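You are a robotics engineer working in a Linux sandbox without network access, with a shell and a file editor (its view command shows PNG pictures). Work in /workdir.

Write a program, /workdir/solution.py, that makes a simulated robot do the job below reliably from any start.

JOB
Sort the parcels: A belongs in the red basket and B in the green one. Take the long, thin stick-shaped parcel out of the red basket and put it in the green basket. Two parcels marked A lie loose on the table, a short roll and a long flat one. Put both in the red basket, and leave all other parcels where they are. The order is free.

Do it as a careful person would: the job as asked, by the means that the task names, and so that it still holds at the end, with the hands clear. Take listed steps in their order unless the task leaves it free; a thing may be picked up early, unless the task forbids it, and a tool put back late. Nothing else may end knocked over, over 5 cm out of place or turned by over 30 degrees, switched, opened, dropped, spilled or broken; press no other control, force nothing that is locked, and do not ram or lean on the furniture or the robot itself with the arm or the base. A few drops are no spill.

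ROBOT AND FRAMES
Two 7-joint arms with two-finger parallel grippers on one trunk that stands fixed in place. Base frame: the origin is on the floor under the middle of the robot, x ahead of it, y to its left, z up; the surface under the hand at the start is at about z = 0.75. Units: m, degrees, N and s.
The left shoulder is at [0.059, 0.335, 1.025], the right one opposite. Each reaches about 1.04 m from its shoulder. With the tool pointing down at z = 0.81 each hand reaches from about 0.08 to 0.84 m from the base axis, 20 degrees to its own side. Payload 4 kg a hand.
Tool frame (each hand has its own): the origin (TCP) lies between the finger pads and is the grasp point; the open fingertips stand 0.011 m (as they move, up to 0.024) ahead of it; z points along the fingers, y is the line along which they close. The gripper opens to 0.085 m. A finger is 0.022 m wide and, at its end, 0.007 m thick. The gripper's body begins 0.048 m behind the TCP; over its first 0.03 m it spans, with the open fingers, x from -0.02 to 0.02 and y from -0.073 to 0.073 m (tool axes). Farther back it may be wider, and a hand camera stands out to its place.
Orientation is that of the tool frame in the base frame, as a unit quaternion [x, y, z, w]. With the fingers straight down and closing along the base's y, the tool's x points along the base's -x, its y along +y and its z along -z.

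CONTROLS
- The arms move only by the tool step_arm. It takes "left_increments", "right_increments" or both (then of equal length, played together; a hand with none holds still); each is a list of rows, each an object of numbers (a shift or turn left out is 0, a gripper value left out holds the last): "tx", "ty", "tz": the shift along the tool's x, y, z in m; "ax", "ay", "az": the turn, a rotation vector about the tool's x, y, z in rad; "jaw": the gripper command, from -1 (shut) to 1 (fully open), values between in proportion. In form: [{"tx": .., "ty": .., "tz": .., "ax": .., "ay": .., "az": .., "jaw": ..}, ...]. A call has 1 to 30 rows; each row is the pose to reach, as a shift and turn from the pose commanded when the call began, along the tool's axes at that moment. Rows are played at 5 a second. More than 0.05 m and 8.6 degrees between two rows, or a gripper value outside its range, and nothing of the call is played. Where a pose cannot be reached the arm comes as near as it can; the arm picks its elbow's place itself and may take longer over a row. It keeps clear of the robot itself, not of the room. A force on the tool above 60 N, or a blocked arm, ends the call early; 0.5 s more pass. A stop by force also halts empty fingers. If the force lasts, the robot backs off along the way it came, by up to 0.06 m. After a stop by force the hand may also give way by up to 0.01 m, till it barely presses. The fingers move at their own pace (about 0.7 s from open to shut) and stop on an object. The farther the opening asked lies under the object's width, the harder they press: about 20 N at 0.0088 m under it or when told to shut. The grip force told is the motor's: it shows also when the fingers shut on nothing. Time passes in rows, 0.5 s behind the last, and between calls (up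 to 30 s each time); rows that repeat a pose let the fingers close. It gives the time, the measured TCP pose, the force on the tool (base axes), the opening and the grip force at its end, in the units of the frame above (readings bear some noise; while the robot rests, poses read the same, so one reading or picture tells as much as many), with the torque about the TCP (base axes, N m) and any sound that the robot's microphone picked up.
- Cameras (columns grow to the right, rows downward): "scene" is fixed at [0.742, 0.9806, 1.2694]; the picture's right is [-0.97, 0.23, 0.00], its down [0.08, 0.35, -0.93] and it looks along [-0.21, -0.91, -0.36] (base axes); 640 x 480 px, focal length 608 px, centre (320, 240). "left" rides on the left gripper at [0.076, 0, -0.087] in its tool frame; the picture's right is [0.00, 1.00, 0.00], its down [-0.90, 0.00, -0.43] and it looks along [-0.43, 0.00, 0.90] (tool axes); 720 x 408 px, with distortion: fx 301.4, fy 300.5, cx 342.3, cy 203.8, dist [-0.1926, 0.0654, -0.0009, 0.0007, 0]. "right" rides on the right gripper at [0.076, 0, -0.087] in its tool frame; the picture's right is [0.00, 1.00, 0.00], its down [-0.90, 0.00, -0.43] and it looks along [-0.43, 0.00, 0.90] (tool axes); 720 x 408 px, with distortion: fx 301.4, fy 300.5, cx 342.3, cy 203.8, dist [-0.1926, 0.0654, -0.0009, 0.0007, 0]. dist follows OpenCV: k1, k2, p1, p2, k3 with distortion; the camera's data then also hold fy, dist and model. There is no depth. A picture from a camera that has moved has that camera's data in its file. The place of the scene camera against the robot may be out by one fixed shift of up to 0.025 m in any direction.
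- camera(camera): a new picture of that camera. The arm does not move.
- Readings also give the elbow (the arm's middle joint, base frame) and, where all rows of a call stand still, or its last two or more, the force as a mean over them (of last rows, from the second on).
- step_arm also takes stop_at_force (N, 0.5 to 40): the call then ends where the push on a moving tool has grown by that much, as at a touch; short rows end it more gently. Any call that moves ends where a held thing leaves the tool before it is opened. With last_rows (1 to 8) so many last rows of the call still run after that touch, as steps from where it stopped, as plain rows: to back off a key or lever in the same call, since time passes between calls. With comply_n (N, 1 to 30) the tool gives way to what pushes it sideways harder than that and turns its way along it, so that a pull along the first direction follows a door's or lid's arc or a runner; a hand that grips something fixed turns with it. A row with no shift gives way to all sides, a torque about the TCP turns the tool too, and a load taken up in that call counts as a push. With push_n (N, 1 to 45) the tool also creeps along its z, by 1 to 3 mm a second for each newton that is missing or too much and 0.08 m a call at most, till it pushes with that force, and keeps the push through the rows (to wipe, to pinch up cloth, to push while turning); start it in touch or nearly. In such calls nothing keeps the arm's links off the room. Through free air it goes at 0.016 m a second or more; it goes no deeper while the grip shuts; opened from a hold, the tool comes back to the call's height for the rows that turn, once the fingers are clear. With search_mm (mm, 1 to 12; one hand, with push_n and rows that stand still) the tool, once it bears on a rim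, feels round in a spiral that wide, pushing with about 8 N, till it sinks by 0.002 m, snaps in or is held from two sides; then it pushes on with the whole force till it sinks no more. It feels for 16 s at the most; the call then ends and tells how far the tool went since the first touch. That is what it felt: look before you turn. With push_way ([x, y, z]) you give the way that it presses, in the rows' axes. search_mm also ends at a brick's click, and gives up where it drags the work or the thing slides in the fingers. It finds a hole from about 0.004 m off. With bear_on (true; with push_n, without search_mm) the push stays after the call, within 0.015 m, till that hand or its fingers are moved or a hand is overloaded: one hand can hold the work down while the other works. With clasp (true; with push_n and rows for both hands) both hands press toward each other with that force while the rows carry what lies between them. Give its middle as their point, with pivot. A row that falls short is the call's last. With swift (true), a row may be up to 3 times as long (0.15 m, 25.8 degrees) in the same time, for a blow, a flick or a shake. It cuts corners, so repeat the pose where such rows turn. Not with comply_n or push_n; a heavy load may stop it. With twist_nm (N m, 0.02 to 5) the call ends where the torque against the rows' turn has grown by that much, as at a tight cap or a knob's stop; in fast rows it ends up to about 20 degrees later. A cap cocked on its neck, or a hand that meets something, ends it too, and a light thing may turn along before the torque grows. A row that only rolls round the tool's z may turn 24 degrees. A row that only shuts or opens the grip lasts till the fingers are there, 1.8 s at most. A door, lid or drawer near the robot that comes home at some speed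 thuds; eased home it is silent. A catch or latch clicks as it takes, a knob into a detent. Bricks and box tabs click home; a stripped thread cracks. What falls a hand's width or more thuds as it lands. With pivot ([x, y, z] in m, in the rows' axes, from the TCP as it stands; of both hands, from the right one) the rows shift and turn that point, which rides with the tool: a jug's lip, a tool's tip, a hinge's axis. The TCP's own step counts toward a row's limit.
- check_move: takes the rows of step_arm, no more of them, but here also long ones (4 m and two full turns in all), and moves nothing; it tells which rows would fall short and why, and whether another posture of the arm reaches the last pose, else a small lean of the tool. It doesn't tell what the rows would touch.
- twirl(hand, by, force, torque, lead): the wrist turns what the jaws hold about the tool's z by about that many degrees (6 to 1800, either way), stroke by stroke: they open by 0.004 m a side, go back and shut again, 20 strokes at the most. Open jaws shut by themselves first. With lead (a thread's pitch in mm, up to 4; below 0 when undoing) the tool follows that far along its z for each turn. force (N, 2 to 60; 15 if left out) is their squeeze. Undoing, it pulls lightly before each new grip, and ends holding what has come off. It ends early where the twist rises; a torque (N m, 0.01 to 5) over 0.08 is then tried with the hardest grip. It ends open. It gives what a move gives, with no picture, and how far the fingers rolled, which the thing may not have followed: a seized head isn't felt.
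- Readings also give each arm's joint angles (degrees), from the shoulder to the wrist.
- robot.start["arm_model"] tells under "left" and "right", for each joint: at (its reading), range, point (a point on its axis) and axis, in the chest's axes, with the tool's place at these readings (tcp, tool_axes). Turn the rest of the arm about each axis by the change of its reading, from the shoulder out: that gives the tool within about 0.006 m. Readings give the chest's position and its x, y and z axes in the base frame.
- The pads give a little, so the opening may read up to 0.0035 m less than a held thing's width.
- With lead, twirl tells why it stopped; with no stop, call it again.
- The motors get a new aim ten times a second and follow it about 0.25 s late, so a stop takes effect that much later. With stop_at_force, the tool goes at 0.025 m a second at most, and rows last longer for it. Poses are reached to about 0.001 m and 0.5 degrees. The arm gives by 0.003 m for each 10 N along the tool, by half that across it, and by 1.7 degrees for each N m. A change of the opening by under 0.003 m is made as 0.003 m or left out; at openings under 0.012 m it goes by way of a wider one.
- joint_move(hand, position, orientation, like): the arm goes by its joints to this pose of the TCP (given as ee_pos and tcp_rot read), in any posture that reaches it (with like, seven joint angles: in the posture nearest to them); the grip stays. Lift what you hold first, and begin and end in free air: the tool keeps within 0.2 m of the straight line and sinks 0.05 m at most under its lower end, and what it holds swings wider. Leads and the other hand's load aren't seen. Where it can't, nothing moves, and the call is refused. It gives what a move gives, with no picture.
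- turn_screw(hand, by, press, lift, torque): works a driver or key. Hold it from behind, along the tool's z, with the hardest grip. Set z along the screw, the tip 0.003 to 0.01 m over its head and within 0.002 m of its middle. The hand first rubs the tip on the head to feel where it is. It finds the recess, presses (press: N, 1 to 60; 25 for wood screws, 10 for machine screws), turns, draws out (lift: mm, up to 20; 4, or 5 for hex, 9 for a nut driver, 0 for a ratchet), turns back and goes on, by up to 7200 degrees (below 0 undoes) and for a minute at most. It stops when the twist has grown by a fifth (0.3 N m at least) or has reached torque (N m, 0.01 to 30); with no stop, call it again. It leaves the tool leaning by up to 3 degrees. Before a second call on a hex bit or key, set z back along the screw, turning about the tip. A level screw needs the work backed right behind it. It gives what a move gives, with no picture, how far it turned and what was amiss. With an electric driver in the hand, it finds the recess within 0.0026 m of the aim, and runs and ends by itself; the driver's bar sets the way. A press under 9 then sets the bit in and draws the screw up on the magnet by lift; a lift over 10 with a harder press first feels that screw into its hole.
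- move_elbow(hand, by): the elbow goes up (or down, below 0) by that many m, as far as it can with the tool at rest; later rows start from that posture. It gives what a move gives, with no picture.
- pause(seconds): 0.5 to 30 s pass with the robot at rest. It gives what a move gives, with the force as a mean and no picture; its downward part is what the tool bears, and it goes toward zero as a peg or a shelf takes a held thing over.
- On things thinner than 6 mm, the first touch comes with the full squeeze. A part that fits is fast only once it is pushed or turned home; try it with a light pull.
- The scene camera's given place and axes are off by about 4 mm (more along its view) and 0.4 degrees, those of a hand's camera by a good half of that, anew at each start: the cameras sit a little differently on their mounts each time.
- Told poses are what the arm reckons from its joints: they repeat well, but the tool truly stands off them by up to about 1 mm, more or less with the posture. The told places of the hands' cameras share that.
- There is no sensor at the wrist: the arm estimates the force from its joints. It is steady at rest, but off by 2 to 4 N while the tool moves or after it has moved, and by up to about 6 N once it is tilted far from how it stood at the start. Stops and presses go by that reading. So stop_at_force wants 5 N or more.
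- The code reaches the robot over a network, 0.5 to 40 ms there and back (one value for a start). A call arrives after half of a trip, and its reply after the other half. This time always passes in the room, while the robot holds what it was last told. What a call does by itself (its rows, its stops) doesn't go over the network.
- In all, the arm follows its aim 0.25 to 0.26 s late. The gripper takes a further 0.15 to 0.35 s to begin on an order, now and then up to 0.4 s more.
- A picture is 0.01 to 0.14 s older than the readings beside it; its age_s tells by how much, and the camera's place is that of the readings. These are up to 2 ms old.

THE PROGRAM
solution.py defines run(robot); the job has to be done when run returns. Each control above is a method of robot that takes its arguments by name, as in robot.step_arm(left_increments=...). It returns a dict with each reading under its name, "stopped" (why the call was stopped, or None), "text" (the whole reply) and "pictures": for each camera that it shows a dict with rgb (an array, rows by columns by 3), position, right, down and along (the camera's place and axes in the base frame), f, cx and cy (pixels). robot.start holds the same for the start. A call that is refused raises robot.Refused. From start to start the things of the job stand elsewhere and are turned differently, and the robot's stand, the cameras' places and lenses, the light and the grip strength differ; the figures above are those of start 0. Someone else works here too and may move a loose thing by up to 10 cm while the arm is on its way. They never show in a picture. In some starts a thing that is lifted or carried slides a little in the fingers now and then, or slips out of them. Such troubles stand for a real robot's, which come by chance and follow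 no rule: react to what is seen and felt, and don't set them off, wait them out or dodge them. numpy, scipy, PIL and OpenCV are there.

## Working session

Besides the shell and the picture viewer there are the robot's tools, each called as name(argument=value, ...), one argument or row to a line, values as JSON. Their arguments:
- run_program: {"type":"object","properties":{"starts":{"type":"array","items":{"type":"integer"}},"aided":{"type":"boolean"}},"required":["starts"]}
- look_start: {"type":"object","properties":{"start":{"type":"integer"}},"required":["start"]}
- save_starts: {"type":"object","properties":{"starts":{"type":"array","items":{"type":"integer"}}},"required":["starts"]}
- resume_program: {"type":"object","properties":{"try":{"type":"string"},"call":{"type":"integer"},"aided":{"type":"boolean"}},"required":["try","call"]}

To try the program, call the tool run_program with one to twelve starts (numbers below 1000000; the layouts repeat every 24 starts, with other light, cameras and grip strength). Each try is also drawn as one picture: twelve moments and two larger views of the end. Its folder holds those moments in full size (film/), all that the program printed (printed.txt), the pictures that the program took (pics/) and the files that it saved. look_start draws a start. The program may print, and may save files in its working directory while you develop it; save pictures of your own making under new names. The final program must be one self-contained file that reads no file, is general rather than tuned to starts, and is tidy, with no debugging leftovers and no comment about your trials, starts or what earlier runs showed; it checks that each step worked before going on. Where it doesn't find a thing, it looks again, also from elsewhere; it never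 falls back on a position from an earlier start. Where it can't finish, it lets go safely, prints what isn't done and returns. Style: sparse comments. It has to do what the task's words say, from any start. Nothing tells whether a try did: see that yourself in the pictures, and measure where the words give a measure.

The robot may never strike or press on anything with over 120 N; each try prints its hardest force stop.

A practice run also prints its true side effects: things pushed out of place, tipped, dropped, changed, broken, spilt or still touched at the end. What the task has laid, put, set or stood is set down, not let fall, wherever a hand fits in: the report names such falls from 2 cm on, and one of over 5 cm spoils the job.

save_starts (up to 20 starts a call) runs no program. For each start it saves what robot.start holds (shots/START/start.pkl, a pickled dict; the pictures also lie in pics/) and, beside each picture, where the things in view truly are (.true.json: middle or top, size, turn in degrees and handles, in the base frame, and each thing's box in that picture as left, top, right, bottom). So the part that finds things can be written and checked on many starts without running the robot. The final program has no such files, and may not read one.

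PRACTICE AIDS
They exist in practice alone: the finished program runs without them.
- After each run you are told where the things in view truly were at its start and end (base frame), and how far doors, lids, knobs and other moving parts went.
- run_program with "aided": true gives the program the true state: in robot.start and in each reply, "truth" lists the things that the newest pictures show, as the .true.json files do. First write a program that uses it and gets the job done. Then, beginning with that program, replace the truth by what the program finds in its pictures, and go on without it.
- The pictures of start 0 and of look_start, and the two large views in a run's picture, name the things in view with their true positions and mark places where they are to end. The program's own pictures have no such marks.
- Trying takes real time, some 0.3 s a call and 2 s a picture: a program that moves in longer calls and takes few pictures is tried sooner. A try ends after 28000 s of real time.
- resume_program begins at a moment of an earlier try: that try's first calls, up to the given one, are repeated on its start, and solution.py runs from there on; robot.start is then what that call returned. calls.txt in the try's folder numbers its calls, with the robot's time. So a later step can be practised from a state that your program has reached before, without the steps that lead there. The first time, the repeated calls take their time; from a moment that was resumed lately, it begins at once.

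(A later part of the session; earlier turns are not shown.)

View /tmp/a.png

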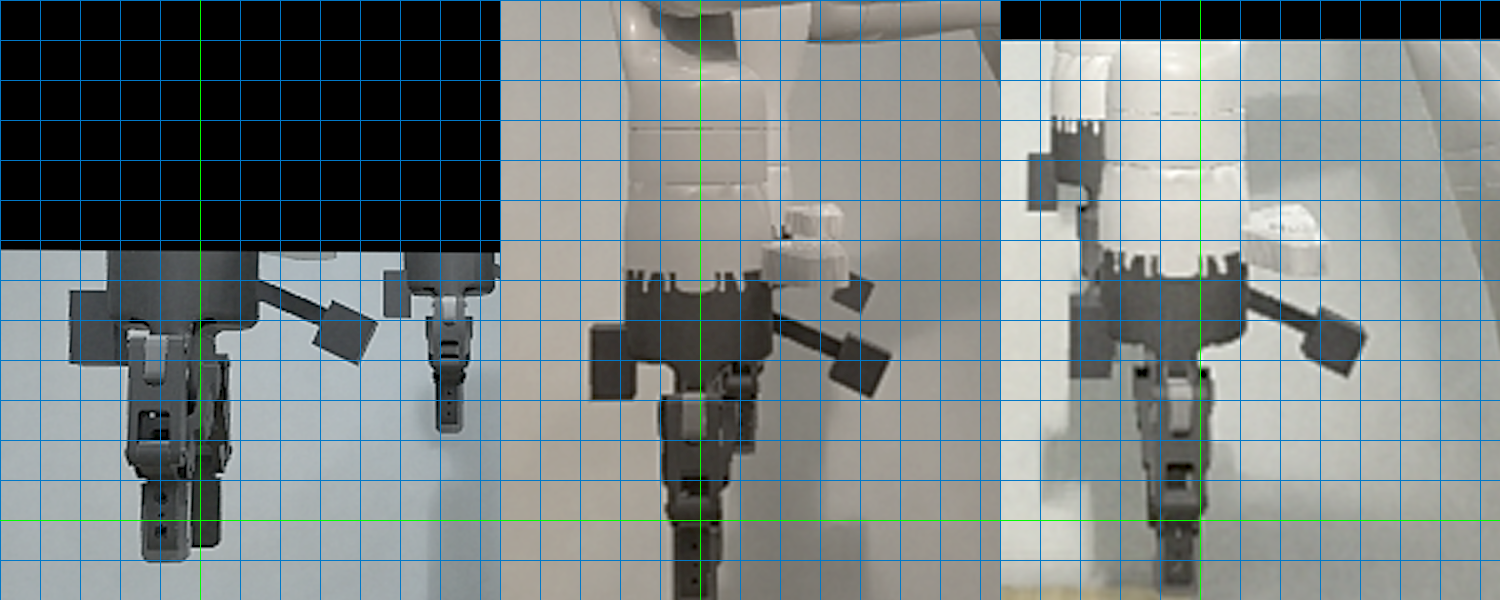

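run_program(
  starts=[0,1,2,3,4,5,6,7,8,9,10,11],
  aided=true,
)

```text
start 0: the program ran to its end; ended at 30 s after 31 calls; force stops 0; side effects: none; picture: runs/005_start0/film.png
truly, at the start (base frame, m): thin stick parcel middle [0.744, 0.134, 0.766], turned -20.0 degrees; green basket top [0.876, -0.257, 0.754], turned -131.0 degrees; long flat parcel middle [0.402, 0.092, 0.76], turned -83.0 degrees; red basket top [0.763, 0.195, 0.754], turned -91.0 degrees; short roll parcel middle [0.537, -0.15, 0.761], turned -106.0 degrees
truly, at the end (base frame, m): thin stick parcel middle [0.744, 0.134, 0.766], turned -20.0 degrees; green basket top [0.876, -0.257, 0.754], turned -131.0 degrees; long flat parcel middle [0.402, 0.092, 0.76], turned -83.0 degrees; red basket top [0.763, 0.195, 0.754], turned -91.0 degrees; short roll parcel middle [0.537, -0.15, 0.761], turned -106.0 degrees; square parcel middle [0.698, 0.076, 0.77], turned -96.0 degrees
far t 9.1 stop None []
     left [0.6806, 0.2192, 1.098] F [-0.4, -1.6, 1.7] w 0.0851 0.0 [-12.9, 26.5, -42.7, 80.0, 39.4, 51.3, -39.0]
     right [0.6802, -0.2805, 1.1011] F [-0.2, -1.8, -1.5] w 0.0851 0.2 [-17.1, 22.7, -34.5, 82.5, 26.8, 45.7, -24.8]
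flat t 20.7 stop None []
     left [0.3523, 0.0909, 0.9502] F [-0.3, 0.1, 1.0] w 0.0851 0.0 [19.7, 11.0, -41.0, 123.6, 44.1, 43.3, -91.3]
     right [0.3501, -0.4193, 1.0992] F [1.3, 0.0, 1.5] w 0.0851 0.1 [-56.2, -8.8, -28.6, 104.4, -9.3, 74.5, 29.3]
roll t 29.7 stop None []
     left [0.3498, 0.4497, 1.1008] F [1.2, -0.7, 1.0] w 0.0851 0.1 [-1.0, -7.7, 22.3, 103.9, -1.1, 74.1, 23.5]
     right [0.4373, -0.15, 0.9506] F [2.0, -0.1, -0.3] w 0.0851 0.2 [3.2, 12.8, -37.7, 121.1, 41.7, 35.5, -70.4]

start 1: the program ran to its end; ended at 29 s after 31 calls; force stops 0; side effects: none; picture: runs/005_start1/film.png
truly, at the start (base frame, m): thin stick parcel middle [0.794, 0.134, 0.766], turned -20.0 degrees; green basket top [0.802, -0.244, 0.754], turned -72.0 degrees; long flat parcel middle [0.484, 0.158, 0.76], turned -169.0 degrees; red basket top [0.813, 0.195, 0.754], turned -91.0 degrees; short roll parcel middle [0.487, -0.098, 0.761], turned -47.0 degrees
truly, at the end (base frame, m): thin stick parcel middle [0.794, 0.134, 0.766], turned -20.0 degrees; green basket top [0.802, -0.244, 0.754], turned -72.0 degrees; long flat parcel middle [0.484, 0.158, 0.76], turned -169.0 degrees; red basket top [0.813, 0.195, 0.754], turned -91.0 degrees; short roll parcel middle [0.487, -0.098, 0.761], turned -47.0 degrees; parcel 4253 8915 middle [0.719, -0.171, 0.771], turned -75.0 degrees; right drawer of the table middle [0.598, -0.29, 0.655], slid to 0.0 (shut 0.0, open 0.31); square parcel middle [0.748, 0.076, 0.77], turned -96.0 degrees
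truly, parts that move: right drawer of the table slides from 0 (shut) to 310 (open) mm: 0 at the start, 0 to 0 on the way, 0 at the end; left drawer of the table slides from 0 (shut) to 310 (open) mm: 0 at the start, 0 to 0 on the way, 0 at the end
far t 9.2 stop None []
     left [0.6795, 0.2186, 1.1004] F [-0.2, 1.4, -0.3] w 0.085 0.1 [-127.1, -37.3, -103.2, 79.7, -49.9, 58.1, 24.4]
     right [0.6799, -0.2794, 1.1004] F [-1.1, -0.6, -3.7] w 0.085 0.1 [-7.2, 20.6, -19.6, 82.6, 17.1, 44.3, -17.6]
flat t 20.7 stop None []
     left [0.4341, 0.1577, 0.9502] F [-0.8, 0.3, 1.6] w 0.085 0.0 [-85.5, -33.3, -90.2, 121.8, -47.3, 39.7, 20.2]
     right [0.3495, -0.42, 1.0986] F [-0.6, -0.8, -0.2] w 0.085 0.0 [-35.4, -8.2, -11.5, 105.0, -6.2, 73.8, 25.4]
roll t 29.1 stop None []
     left [0.3498, 0.449, 1.1017] F [0.0, -1.3, -0.8] w 0.085 0.0 [-82.3, -8.5, -46.3, 102.0, -12.0, 76.1, 38.0]
     right [0.3869, -0.098, 0.9506] F [-0.1, -0.4, -1.5] w 0.085 0.1 [20.6, 12.1, -33.5, 121.2, 42.3, 40.8, -83.2]

start 2: the program ran to its end; ended at 16 s after 31 calls; force stops 0; side effects: none; picture: runs/005_start2/film.png
truly, at the start (base frame, m): thin stick parcel middle [0.694, 0.184, 0.766], turned -20.0 degrees; green basket top [0.622, -0.364, 0.754], turned -20.0 degrees; long flat parcel middle [0.389, 0.433, 0.76], turned 88.0 degrees; red basket top [0.713, 0.245, 0.754], turned -91.0 degrees; short roll parcel middle [0.479, -0.006, 0.761], turned -108.0 degrees; small flat parcel middle [0.63, 0.313, 0.761], turned -109.0 degrees; red basket middle [0.713, 0.245, 0.81], turned -91.0 degrees; big parcel middle [0.774, 0.297, 0.786], turned -92.0 degrees; square parcel middle [0.648, 0.126, 0.77], turned -96.0 degrees
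truly, at the end (base frame, m): thin stick parcel middle [0.694, 0.184, 0.766], turned -20.0 degrees; green basket top [0.622, -0.364, 0.754], turned -20.0 degrees; long flat parcel middle [0.389, 0.433, 0.76], turned 88.0 degrees; red basket top [0.713, 0.245, 0.754], turned -91.0 degrees; short roll parcel middle [0.479, -0.006, 0.761], turned -108.0 degrees; square parcel middle [0.648, 0.126, 0.77], turned -96.0 degrees; parcel 2041 4531 middle [0.552, -0.278, 0.775], turned -15.0 degrees; small flat parcel middle [0.63, 0.313, 0.761], turned -109.0 degrees; tiny parcel middle [0.734, 0.119, 0.761], turned -2.0 degrees; red basket middle [0.713, 0.245, 0.81], turned -91.0 degrees; parcel 4253 8915 middle [0.513, -0.386, 0.771], turned -22.0 degrees
far t 3.9 stop None []
     left [0.4386, 0.3487, 1.1287] F [1.1, 1.1, 1.2] w 0.0852 0.0 [46.5, 48.7, 120.9, 83.4, -46.9, 117.2, -175.4]
     right [0.4081, -0.2302, 1.1486] F [-1.1, 1.4, -1.7] w 0.0852 0.0 [26.4, 3.8, 14.1, 84.0, -3.7, 89.1, 93.7]
flat t 9.0 stop None []
     left [0.4371, 0.3515, 1.1198] F [2.5, -1.8, 0.6] w 0.0852 0.0 [46.0, 50.2, 123.0, 86.5, -48.8, 117.1, -175.4]
     right [0.4363, -0.277, 1.1044] F [-0.6, 2.1, 0.3] w 0.0852 0.0 [20.3, 0.5, 19.2, 96.9, -8.5, 71.9, 73.1]
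roll t 15.5 stop None []
     left [0.4364, 0.3526, 1.119] F [1.4, -0.8, 0.6] w 0.0852 0.1 [45.8, 50.4, 123.2, 86.8, -48.8, 117.1, -175.9]
     right [0.3796, -0.0063, 0.9503] F [-3.8, 0.0, -1.1] w 0.0852 0.1 [87.9, 19.8, 37.1, 111.4, 13.3, 38.3, -63.5]

start 3: the program ran to its end; ended at 27 s after 31 calls; force stops 0; side effects: none; picture: runs/005_start3/film.png
truly, at the start (base frame, m): thin stick parcel middle [0.744, 0.184, 0.766], turned -20.0 degrees; green basket top [0.808, -0.243, 0.754], turned -39.0 degrees; long flat parcel middle [0.425, 0.421, 0.76], turned 45.0 degrees; red basket top [0.763, 0.245, 0.754], turned -91.0 degrees; short roll parcel middle [0.38, -0.057, 0.761], turned 128.0 degrees; small flat parcel middle [0.68, 0.313, 0.761], turned -109.0 degrees
truly, at the end (base frame, m): thin stick parcel middle [0.744, 0.184, 0.766], turned -20.0 degrees; long flat parcel middle [0.425, 0.421, 0.76], turned 45.0 degrees; red basket top [0.763, 0.245, 0.754], turned -91.0 degrees; short roll parcel middle [0.38, -0.057, 0.761], turned 128.0 degrees
far t 9.1 stop None []
     left [0.6798, 0.2196, 1.1005] F [-0.3, 1.1, 0.4] w 0.0853 0.1 [59.1, 48.4, 98.2, 83.0, -67.1, 70.7, 32.4]
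     right [0.6806, -0.2802, 1.0995] F [-3.4, -1.2, -2.5] w 0.0853 0.1 [-6.6, 20.6, -18.5, 82.6, 16.3, 44.0, -17.2]
flat t 20.1 stop None []
     left [0.3747, 0.4205, 0.9512] F [-0.9, 0.3, 0.8] w 0.0853 0.0 [60.1, 28.8, 117.8, 137.7, -58.2, 57.5, 91.8]
     right [0.3507, -0.4214, 1.1005] F [0.0, -1.6, -2.6] w 0.0853 0.1 [-36.2, -7.6, -12.2, 104.1, -6.1, 74.6, 25.4]
roll t 27.1 stop None []
     left [0.3493, 0.4506, 1.1002] F [-0.5, -0.2, 0.4] w 0.0853 0.1 [59.2, 29.2, 126.5, 104.8, -32.4, 89.7, 69.3]
     right [0.2799, -0.0577, 0.9499] F [-1.2, -1.3, -1.1] w 0.0853 0.1 [-47.2, -28.4, -92.4, 123.7, -15.5, 38.3, -39.0]

start 4: the program ran to its end; ended at 28 s after 31 calls; force stops 0; side effects: none; picture: runs/005_start4/film.png
truly, at the start (base frame, m): thin stick parcel middle [0.744, 0.084, 0.766], turned -20.0 degrees; green basket top [0.689, -0.413, 0.754], turned 161.0 degrees; long flat parcel middle [0.488, 0.068, 0.76], turned -80.0 degrees; red basket top [0.763, 0.145, 0.754], turned -91.0 degrees; short roll parcel middle [0.427, -0.142, 0.761], turned -143.0 degrees
truly, at the end (base frame, m): thin stick parcel middle [0.744, 0.084, 0.766], turned -20.0 degrees; green basket top [0.689, -0.413, 0.754], turned 161.0 degrees; long flat parcel middle [0.488, 0.068, 0.76], turned -80.0 degrees; red basket top [0.763, 0.145, 0.754], turned -91.0 degrees; short roll parcel middle [0.427, -0.142, 0.761], turned -143.0 degrees; square parcel middle [0.698, 0.026, 0.77], turned -96.0 degrees
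far t 9.1 stop None []
     left [0.6804, 0.2203, 1.0999] F [1.4, -0.9, 0.2] w 0.085 0.0 [7.3, 21.2, -10.0, 81.1, 18.4, 45.2, -24.8]
     right [0.6804, -0.2794, 1.1] F [0.0, 0.8, 0.9] w 0.085 0.0 [-17.8, 23.3, -36.1, 82.2, 27.9, 46.3, -25.4]
flat t 19.4 stop None []
     left [0.4377, 0.0677, 0.9508] F [0.4, -2.0, 0.4] w 0.085 0.0 [46.1, 16.0, -0.4, 113.1, 30.6, 37.0, -68.9]
     right [0.3498, -0.4188, 1.1001] F [0.3, -0.6, 0.3] w 0.085 0.0 [-72.1, -10.2, -40.7, 103.7, -12.4, 75.9, 33.5]
roll t 27.5 stop None []
     left [0.3498, 0.4491, 1.1019] F [0.6, -1.8, -0.5] w 0.085 0.0 [12.2, -9.2, 32.6, 104.1, 1.8, 74.1, 20.0]
     right [0.3272, -0.1421, 0.9494] F [0.2, -0.1, 0.8] w 0.085 0.0 [-55.0, -32.8, -75.1, 131.3, -36.3, 38.4, 0.5]

start 5: the program ran to its end; ended at 29 s after 31 calls; force stops 0; side effects: none; picture: runs/005_start5/film.png
truly, at the start (base frame, m): thin stick parcel middle [0.744, 0.134, 0.766], turned -20.0 degrees; green basket top [0.751, -0.323, 0.754], turned -161.0 degrees; long flat parcel middle [0.473, 0.507, 0.76], turned 60.0 degrees; red basket top [0.763, 0.195, 0.754], turned -91.0 degrees; short roll parcel middle [0.678, -0.059, 0.761], turned 52.0 degrees; small flat parcel middle [0.68, 0.263, 0.761], turned -109.0 degrees; left drawer of the table middle [0.548, 0.31, 0.655], slid to 0.0 (shut 0.0, open 0.31); red basket middle [0.763, 0.195, 0.81], turned -91.0 degrees
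truly, at the end (base frame, m): thin stick parcel middle [0.744, 0.134, 0.766], turned -20.0 degrees; green basket top [0.751, -0.323, 0.754], turned -161.0 degrees; long flat parcel middle [0.473, 0.507, 0.76], turned 60.0 degrees; red basket top [0.763, 0.195, 0.754], turned -91.0 degrees; short roll parcel middle [0.678, -0.059, 0.761], turned 52.0 degrees; square parcel middle [0.698, 0.076, 0.77], turned -96.0 degrees; tiny parcel middle [0.784, 0.069, 0.761], turned -2.0 degrees; red basket middle [0.763, 0.195, 0.81], turned -91.0 degrees; green basket middle [0.751, -0.323, 0.81], turned -161.0 degrees; parcel 4253 8915 middle [0.822, -0.238, 0.771], turned -163.0 degrees; right drawer of the table middle [0.548, -0.29, 0.655], slid to 0.0 (shut 0.0, open 0.31); small flat parcel middle [0.68, 0.263, 0.761], turned -109.0 degrees; big parcel middle [0.824, 0.247, 0.786], turned -92.0 degrees; parcel 2041 4531 middle [0.86, -0.347, 0.775], turned -157.0 degrees
truly, parts that move: left drawer of the table slides from 0 (shut) to 310 (open) mm: 0 at the start, 0 to 0 on the way, 0 at the end; right drawer of the table slides from 0 (shut) to 310 (open) mm: 0 at the start, 0 to 0 on the way, 0 at the end
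far t 9.4 stop None []
     left [0.6797, 0.2193, 1.0989] F [0.0, 0.9, 0.8] w 0.0853 0.1 [36.4, 22.2, 33.6, 82.5, -10.3, 44.1, -3.3]
     right [0.6807, -0.2807, 1.0999] F [2.0, 2.3, -1.7] w 0.0853 0.0 [6.3, 19.3, 0.1, 83.3, 5.3, 42.7, -9.2]
flat t 20.6 stop None []
     left [0.4228, 0.507, 0.9517] F [0.6, 0.3, 0.1] w 0.0853 0.1 [-19.9, 7.7, 20.0, 124.5, -34.8, 33.3, 66.4]
     right [0.3509, -0.4208, 1.1018] F [1.1, 1.4, -1.1] w 0.0853 0.1 [-17.4, -7.9, 3.3, 104.3, -3.3, 74.5, 21.6]
roll t 28.7 stop None []
     left [0.3509, 0.4496, 1.1003] F [0.6, 0.2, 0.0] w 0.0853 0.2 [-4.3, -7.2, 19.4, 103.6, -1.4, 74.2, 23.8]
     right [0.5776, -0.0591, 0.9503] F [2.7, 2.1, -0.9] w 0.0853 0.0 [29.7, 29.3, -7.9, 92.0, 28.2, 41.6, -54.5]

start 6: the program ran to its end; ended at 14 s after 31 calls; force stops 0; side effects: none; picture: runs/005_start6/film.png
truly, at the start (base frame, m): thin stick parcel middle [0.794, 0.184, 0.766], turned -20.0 degrees; green basket top [0.902, -0.195, 0.754], turned -59.0 degrees; long flat parcel middle [0.473, 0.454, 0.76], turned -77.0 degrees; red basket top [0.813, 0.245, 0.754], turned -91.0 degrees; short roll parcel middle [0.58, 0.149, 0.761], turned 75.0 degrees; small flat parcel middle [0.73, 0.313, 0.761], turned -109.0 degrees
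truly, at the end (base frame, m): thin stick parcel middle [0.794, 0.184, 0.766], turned -20.0 degrees; green basket top [0.902, -0.195, 0.754], turned -59.0 degrees; long flat parcel middle [0.473, 0.454, 0.76], turned -77.0 degrees; red basket top [0.813, 0.245, 0.754], turned -91.0 degrees; short roll parcel middle [0.58, 0.149, 0.761], turned 75.0 degrees; square parcel middle [0.748, 0.126, 0.77], turned -96.0 degrees; tiny parcel middle [0.834, 0.119, 0.761], turned -2.0 degrees; red basket middle [0.813, 0.245, 0.81], turned -91.0 degrees; small flat parcel middle [0.73, 0.313, 0.761], turned -109.0 degrees; parcel 4253 8915 middle [0.804, -0.143, 0.771], turned -62.0 degrees
far t 4.1 stop None []
     left [0.4224, 0.3605, 1.1275] F [-1.1, 1.4, 2.1] w 0.0853 0.0 [46.2, 49.2, 123.9, 86.4, -45.8, 117.1, -175.7]
     right [0.4288, -0.2476, 1.1315] F [2.4, -0.1, -1.8] w 0.0853 0.1 [7.6, 6.3, -2.7, 84.3, -2.7, 86.2, 89.0]
flat t 9.1 stop None []
     left [0.4242, 0.3622, 1.1186] F [0.7, 1.1, 1.9] w 0.0853 0.0 [44.9, 50.8, 125.0, 88.4, -47.8, 117.6, -175.3]
     right [0.5223, -0.2448, 1.0931] F [-0.6, 1.4, -0.6] w 0.0853 0.1 [7.3, 12.9, 1.5, 84.6, -7.1, 70.9, 63.8]
roll t 13.7 stop None []
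     left [0.4229, 0.3646, 1.1178] F [-1.7, 0.2, 1.0] w 0.0853 0.0 [44.9, 50.9, 125.5, 89.1, -47.9, 117.2, -175.5]
     right [0.529, 0.0614, 0.9805] F [1.8, 1.8, -1.0] w 0.0853 0.0 [63.1, 33.0, 27.0, 80.8, -1.6, 49.9, -26.3]

start 7: the program ran to its end; ended at 30 s after 31 calls; force stops 0; side effects: none; picture: runs/005_start7/film.png
truly, at the start (base frame, m): thin stick parcel middle [0.744, 0.134, 0.766], turned -20.0 degrees; green basket top [0.549, -0.285, 0.754], turned 5.0 degrees; long flat parcel middle [0.463, 0.312, 0.76], turned -36.0 degrees; red basket top [0.763, 0.195, 0.754], turned -91.0 degrees; short roll parcel middle [0.45, -0.012, 0.761], turned -126.0 degrees; parcel 2041 4531 middle [0.449, -0.235, 0.775], turned 9.0 degrees; green basket middle [0.549, -0.285, 0.81], turned 5.0 degrees; parcel 4253 8915 middle [0.459, -0.35, 0.771], turned 2.0 degrees
truly, at the end (base frame, m): thin stick parcel middle [0.744, 0.134, 0.766], turned -20.0 degrees; green basket top [0.549, -0.285, 0.754], turned 5.0 degrees; long flat parcel middle [0.463, 0.312, 0.76], turned -36.0 degrees; short roll parcel middle [0.45, -0.012, 0.761], turned -126.0 degrees; parcel 2041 4531 middle [0.449, -0.235, 0.775], turned 9.0 degrees; green basket middle [0.549, -0.285, 0.81], turned 5.0 degrees; parcel 4253 8915 middle [0.459, -0.35, 0.771], turned 2.0 degrees; square parcel middle [0.698, 0.076, 0.77], turned -96.0 degrees
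truly, parts that move: right drawer of the table slides from 0 (shut) to 310 (open) mm: 0 at the start, 0 to 0 on the way, 0 at the end; left drawer of the table slides from 0 (shut) to 310 (open) mm: 0 at the start, 0 to 0 on the way, 0 at the end
far t 8.9 stop None []
     left [0.6801, 0.2198, 1.0987] F [0.9, -1.1, -0.8] w 0.0851 0.0 [-13.0, 26.4, -42.7, 80.1, 39.2, 51.3, -38.8]
     right [0.6803, -0.2799, 1.1004] F [-1.0, -1.2, 0.1] w 0.0851 0.1 [-11.7, 21.6, -26.8, 82.4, 22.5, 45.0, -21.7]
flat t 20.8 stop None []
     left [0.4129, 0.3127, 0.9509] F [1.2, 1.3, -1.0] w 0.0851 0.0 [-52.2, 0.4, -55.1, 132.9, 3.7, 21.7, -5.7]
     right [0.3502, -0.4194, 1.1008] F [-0.9, -2.1, 0.2] w 0.0851 0.0 [-41.6, -8.1, -17.1, 104.2, -6.7, 74.5, 25.7]
roll t 29.5 stop None []
     left [0.3498, 0.4494, 1.1004] F [-0.4, 1.5, 0.5] w 0.0851 0.1 [-58.8, -6.6, -27.5, 102.6, -8.2, 74.8, 32.7]
     right [0.3506, -0.0124, 0.95] F [1.3, -1.9, 0.8] w 0.0851 0.1 [25.3, 23.2, -50.0, 112.5, 52.2, 56.3, -103.7]

start 8: the program ran to its end; ended at 29 s after 31 calls; force stops 0; side effects: none; picture: runs/005_start8/film.png
truly, at the start (base frame, m): thin stick parcel middle [0.744, 0.084, 0.766], turned -20.0 degrees; long flat parcel middle [0.55, 0.315, 0.76], turned -87.0 degrees; red basket top [0.763, 0.146, 0.754], turned -91.0 degrees; short roll parcel middle [0.583, 0.032, 0.761], turned -81.0 degrees
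truly, at the end (base frame, m): thin stick parcel middle [0.744, 0.084, 0.766], turned -20.0 degrees; long flat parcel middle [0.55, 0.315, 0.76], turned -87.0 degrees; red basket top [0.763, 0.146, 0.754], turned -91.0 degrees; short roll parcel middle [0.583, 0.032, 0.761], turned -81.0 degrees; square parcel middle [0.698, 0.026, 0.77], turned -96.0 degrees; small flat parcel middle [0.68, 0.213, 0.761], turned -109.0 degrees; red basket middle [0.763, 0.146, 0.81], turned -91.0 degrees; tiny parcel middle [0.784, 0.019, 0.761], turned -2.0 degrees; left drawer of the table middle [0.548, 0.26, 0.655], slid to 0.0 (shut 0.0, open 0.31); big parcel middle [0.824, 0.198, 0.786], turned -92.0 degrees
truly, parts that move: left drawer of the table slides from 0 (shut) to 310 (open) mm: 0 at the start, 0 to 0 on the way, 0 at the end; right drawer of the table slides from 0 (shut) to 310 (open) mm: 0 at the start, 0 to 0 on the way, 0 at the end
far t 9.4 stop None []
     left [0.6807, 0.2185, 1.1005] F [-1.1, -1.9, 2.1] w 0.0851 0.0 [-17.8, 28.9, -51.9, 80.0, 45.5, 53.8, -42.5]
     right [0.6804, -0.279, 1.1006] F [3.6, -0.5, 0.3] w 0.0851 0.1 [-24.3, 25.9, -47.7, 82.2, 36.8, 48.7, -31.8]
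flat t 21.2 stop None []
     left [0.4994, 0.3147, 0.9506] F [0.8, 0.0, 0.4] w 0.0851 0.0 [-43.6, 18.4, -57.0, 120.3, 41.0, 29.7, -41.2]
     right [0.35, -0.4191, 1.0989] F [0.7, -0.8, 0.7] w 0.0851 0.2 [-92.2, -15.2, -52.5, 104.0, -18.8, 77.7, 42.4]
roll t 29.4 stop None []
     left [0.3507, 0.4505, 1.1002] F [1.7, -1.3, 0.4] w 0.0851 0.1 [-112.9, 23.5, -113.2, 101.7, 21.7, 78.2, -2.8]
     right [0.4836, 0.0319, 0.9505] F [1.9, -0.1, 0.2] w 0.0851 0.0 [-88.7, -55.7, -93.0, 91.9, -55.1, 61.6, -1.6]

start 9: the program ran to its end; ended at 30 s after 31 calls; force stops 0; side effects: none; picture: runs/005_start9/film.png
truly, at the start (base frame, m): thin stick parcel middle [0.694, 0.084, 0.766], turned -20.0 degrees; green basket top [0.671, -0.537, 0.754], turned -92.0 degrees; long flat parcel middle [0.434, -0.14, 0.76], turned 101.0 degrees; red basket top [0.713, 0.145, 0.754], turned -91.0 degrees; short roll parcel middle [0.463, -0.506, 0.761], turned 95.0 degrees; square parcel middle [0.648, 0.026, 0.77], turned -96.0 degrees; red basket middle [0.713, 0.145, 0.81], turned -91.0 degrees; tiny parcel middle [0.734, 0.019, 0.761], turned -2.0 degrees; small flat parcel middle [0.63, 0.213, 0.761], turned -109.0 degrees; big parcel middle [0.774, 0.197, 0.786], turned -92.0 degrees
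truly, at the end (base frame, m): thin stick parcel middle [0.694, 0.084, 0.766], turned -20.0 degrees; green basket top [0.671, -0.537, 0.754], turned -92.0 degrees; long flat parcel middle [0.434, -0.14, 0.76], turned 101.0 degrees; red basket top [0.713, 0.145, 0.754], turned -91.0 degrees; short roll parcel middle [0.463, -0.506, 0.761], turned 95.0 degrees; parcel 4253 8915 middle [0.618, -0.44, 0.771], turned -95.0 degrees; green basket middle [0.671, -0.537, 0.81], turned -92.0 degrees; parcel 2041 4531 middle [0.733, -0.445, 0.775], turned -88.0 degrees
far t 9.2 stop None []
     left [0.6808, 0.2206, 1.0992] F [1.2, -1.2, -0.3] w 0.0851 0.1 [5.1, 21.5, -12.7, 80.7, 18.6, 45.7, -24.9]
     right [0.6799, -0.279, 1.0988] F [-1.4, -1.1, -0.5] w 0.0851 0.2 [53.0, 41.6, 90.2, 84.7, -61.8, 65.7, 37.4]
flat t 21.0 stop None []
     left [0.3842, -0.1403, 0.952] F [0.2, -1.9, -0.4] w 0.0851 0.0 [64.2, 33.0, -5.2, 84.7, 31.4, 56.4, -84.5]
     right [0.3497, -0.4191, 1.0987] F [-1.1, -0.4, 0.0] w 0.0851 0.1 [67.1, 30.5, 130.2, 106.7, -32.3, 89.5, 65.0]
roll t 30.2 stop None []
     left [0.3491, 0.4489, 1.1009] F [1.5, -3.1, -0.2] w 0.0851 0.0 [22.6, -10.6, 40.7, 104.4, 4.1, 74.3, 17.0]
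     right [0.3626, -0.5062, 0.9502] F [-1.0, 0.2, -0.1] w 0.0851 0.1 [35.3, 14.8, 97.1, 132.4, -51.6, 48.9, 95.2]

start 10: the program ran to its end; ended at 28 s after 31 calls; force stops 0; side effects: none; picture: runs/005_start10/film.png
truly, at the start (base frame, m): thin stick parcel middle [0.694, 0.184, 0.766], turned -20.0 degrees; green basket top [0.81, -0.153, 0.754], turned 91.0 degrees; long flat parcel middle [0.382, 0.582, 0.76], turned 138.0 degrees; red basket top [0.713, 0.245, 0.754], turned -91.0 degrees; short roll parcel middle [0.446, 0.03, 0.761], turned -36.0 degrees
truly, at the end (base frame, m): thin stick parcel middle [0.694, 0.184, 0.766], turned -20.0 degrees; long flat parcel middle [0.382, 0.582, 0.76], turned 138.0 degrees; red basket top [0.713, 0.245, 0.754], turned -91.0 degrees; short roll parcel middle [0.446, 0.03, 0.761], turned -36.0 degrees; square parcel middle [0.648, 0.126, 0.77], turned -96.0 degrees; right drawer of the table middle [0.498, -0.24, 0.655], slid to 0.0 (shut 0.0, open 0.31); tiny parcel middle [0.734, 0.119, 0.761], turned -2.0 degrees; small flat parcel middle [0.63, 0.313, 0.761], turned -109.0 degrees
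truly, parts that move: left drawer of the table slides from 0 (shut) to 310 (open) mm: 0 at the start, 0 to 0 on the way, 0 at the end; right drawer of the table slides from 0 (shut) to 310 (open) mm: 0 at the start, 0 to 0 on the way, 0 at the end
far t 8.9 stop None []
     left [0.6795, 0.2202, 1.0998] F [1.0, -1.8, 0.2] w 0.0851 0.1 [58.9, 47.8, 97.4, 83.1, -66.7, 70.4, 32.8]
     right [0.6797, -0.2806, 1.1] F [-0.9, 0.7, 0.2] w 0.0851 0.1 [11.7, 19.1, 7.8, 83.5, 0.5, 42.8, -5.4]
flat t 20.5 stop None []
     left [0.331, 0.5806, 0.9502] F [0.4, -1.1, -0.2] w 0.0851 0.1 [5.7, 23.7, 87.8, 126.3, -56.5, 63.6, 112.8]
     right [0.349, -0.4187, 1.0996] F [0.4, 0.2, -0.1] w 0.0851 0.0 [-0.9, -9.3, 16.7, 105.5, -0.6, 73.7, 17.5]
roll t 28.3 stop None []
     left [0.3503, 0.4498, 1.0997] F [0.7, 0.1, 0.3] w 0.0851 0.0 [50.5, 36.6, 128.3, 104.8, -37.9, 96.6, 77.9]
     right [0.3459, 0.0298, 0.951] F [0.2, 0.0, -0.4] w 0.0851 0.0 [52.0, 21.1, -19.3, 106.8, 40.1, 51.4, -95.0]

start 11: the program ran to its end; ended at 27 s after 31 calls; force stops 0; side effects: none; picture: runs/005_start11/film.png
truly, at the start (base frame, m): thin stick parcel middle [0.694, 0.184, 0.766], turned -20.0 degrees; green basket top [0.703, -0.402, 0.754], turned 76.0 degrees; long flat parcel middle [0.406, 0.199, 0.76], turned 150.0 degrees; red basket top [0.713, 0.245, 0.754], turned -91.0 degrees; short roll parcel middle [0.323, -0.164, 0.761], turned 60.0 degrees; square parcel middle [0.648, 0.126, 0.77], turned -96.0 degrees; small flat parcel middle [0.63, 0.313, 0.761], turned -109.0 degrees; red basket middle [0.713, 0.245, 0.81], turned -91.0 degrees
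truly, at the end (base frame, m): thin stick parcel middle [0.694, 0.184, 0.766], turned -20.0 degrees; green basket top [0.703, -0.402, 0.754], turned 76.0 degrees; long flat parcel middle [0.406, 0.199, 0.76], turned 150.0 degrees; short roll parcel middle [0.323, -0.164, 0.761], turned 60.0 degrees
far t 8.8 stop None []
     left [0.6803, 0.221, 1.0978] F [-0.4, -1.4, -0.6] w 0.0852 0.0 [-6.2, 23.9, -30.7, 80.4, 31.1, 48.4, -33.5]
     right [0.6802, -0.2801, 1.1001] F [-0.6, 1.8, 1.0] w 0.0852 0.1 [-14.4, 22.2, -30.6, 82.3, 24.5, 45.5, -22.9]
flat t 19.2 stop None []
     left [0.3561, 0.1978, 0.952] F [0.5, -0.8, -0.7] w 0.0852 0.1 [4.8, -2.2, -31.9, 134.3, 27.6, 30.2, -59.2]
     right [0.3496, -0.421, 1.1001] F [0.6, 1.2, 0.3] w 0.0852 0.0 [-65.4, -9.3, -35.6, 103.8, -10.8, 75.3, 31.8]
roll t 26.8 stop None []
     left [0.3503, 0.4496, 1.0996] F [-0.3, -0.5, -1.3] w 0.0852 0.0 [6.3, -8.3, 28.3, 104.2, 0.2, 73.8, 22.1]
     right [0.2234, -0.1636, 0.9493] F [-0.2, 0.5, -1.1] w 0.0852 0.0 [-38.2, -54.9, -49.1, 139.7, -42.8, 60.0, 9.8]
```

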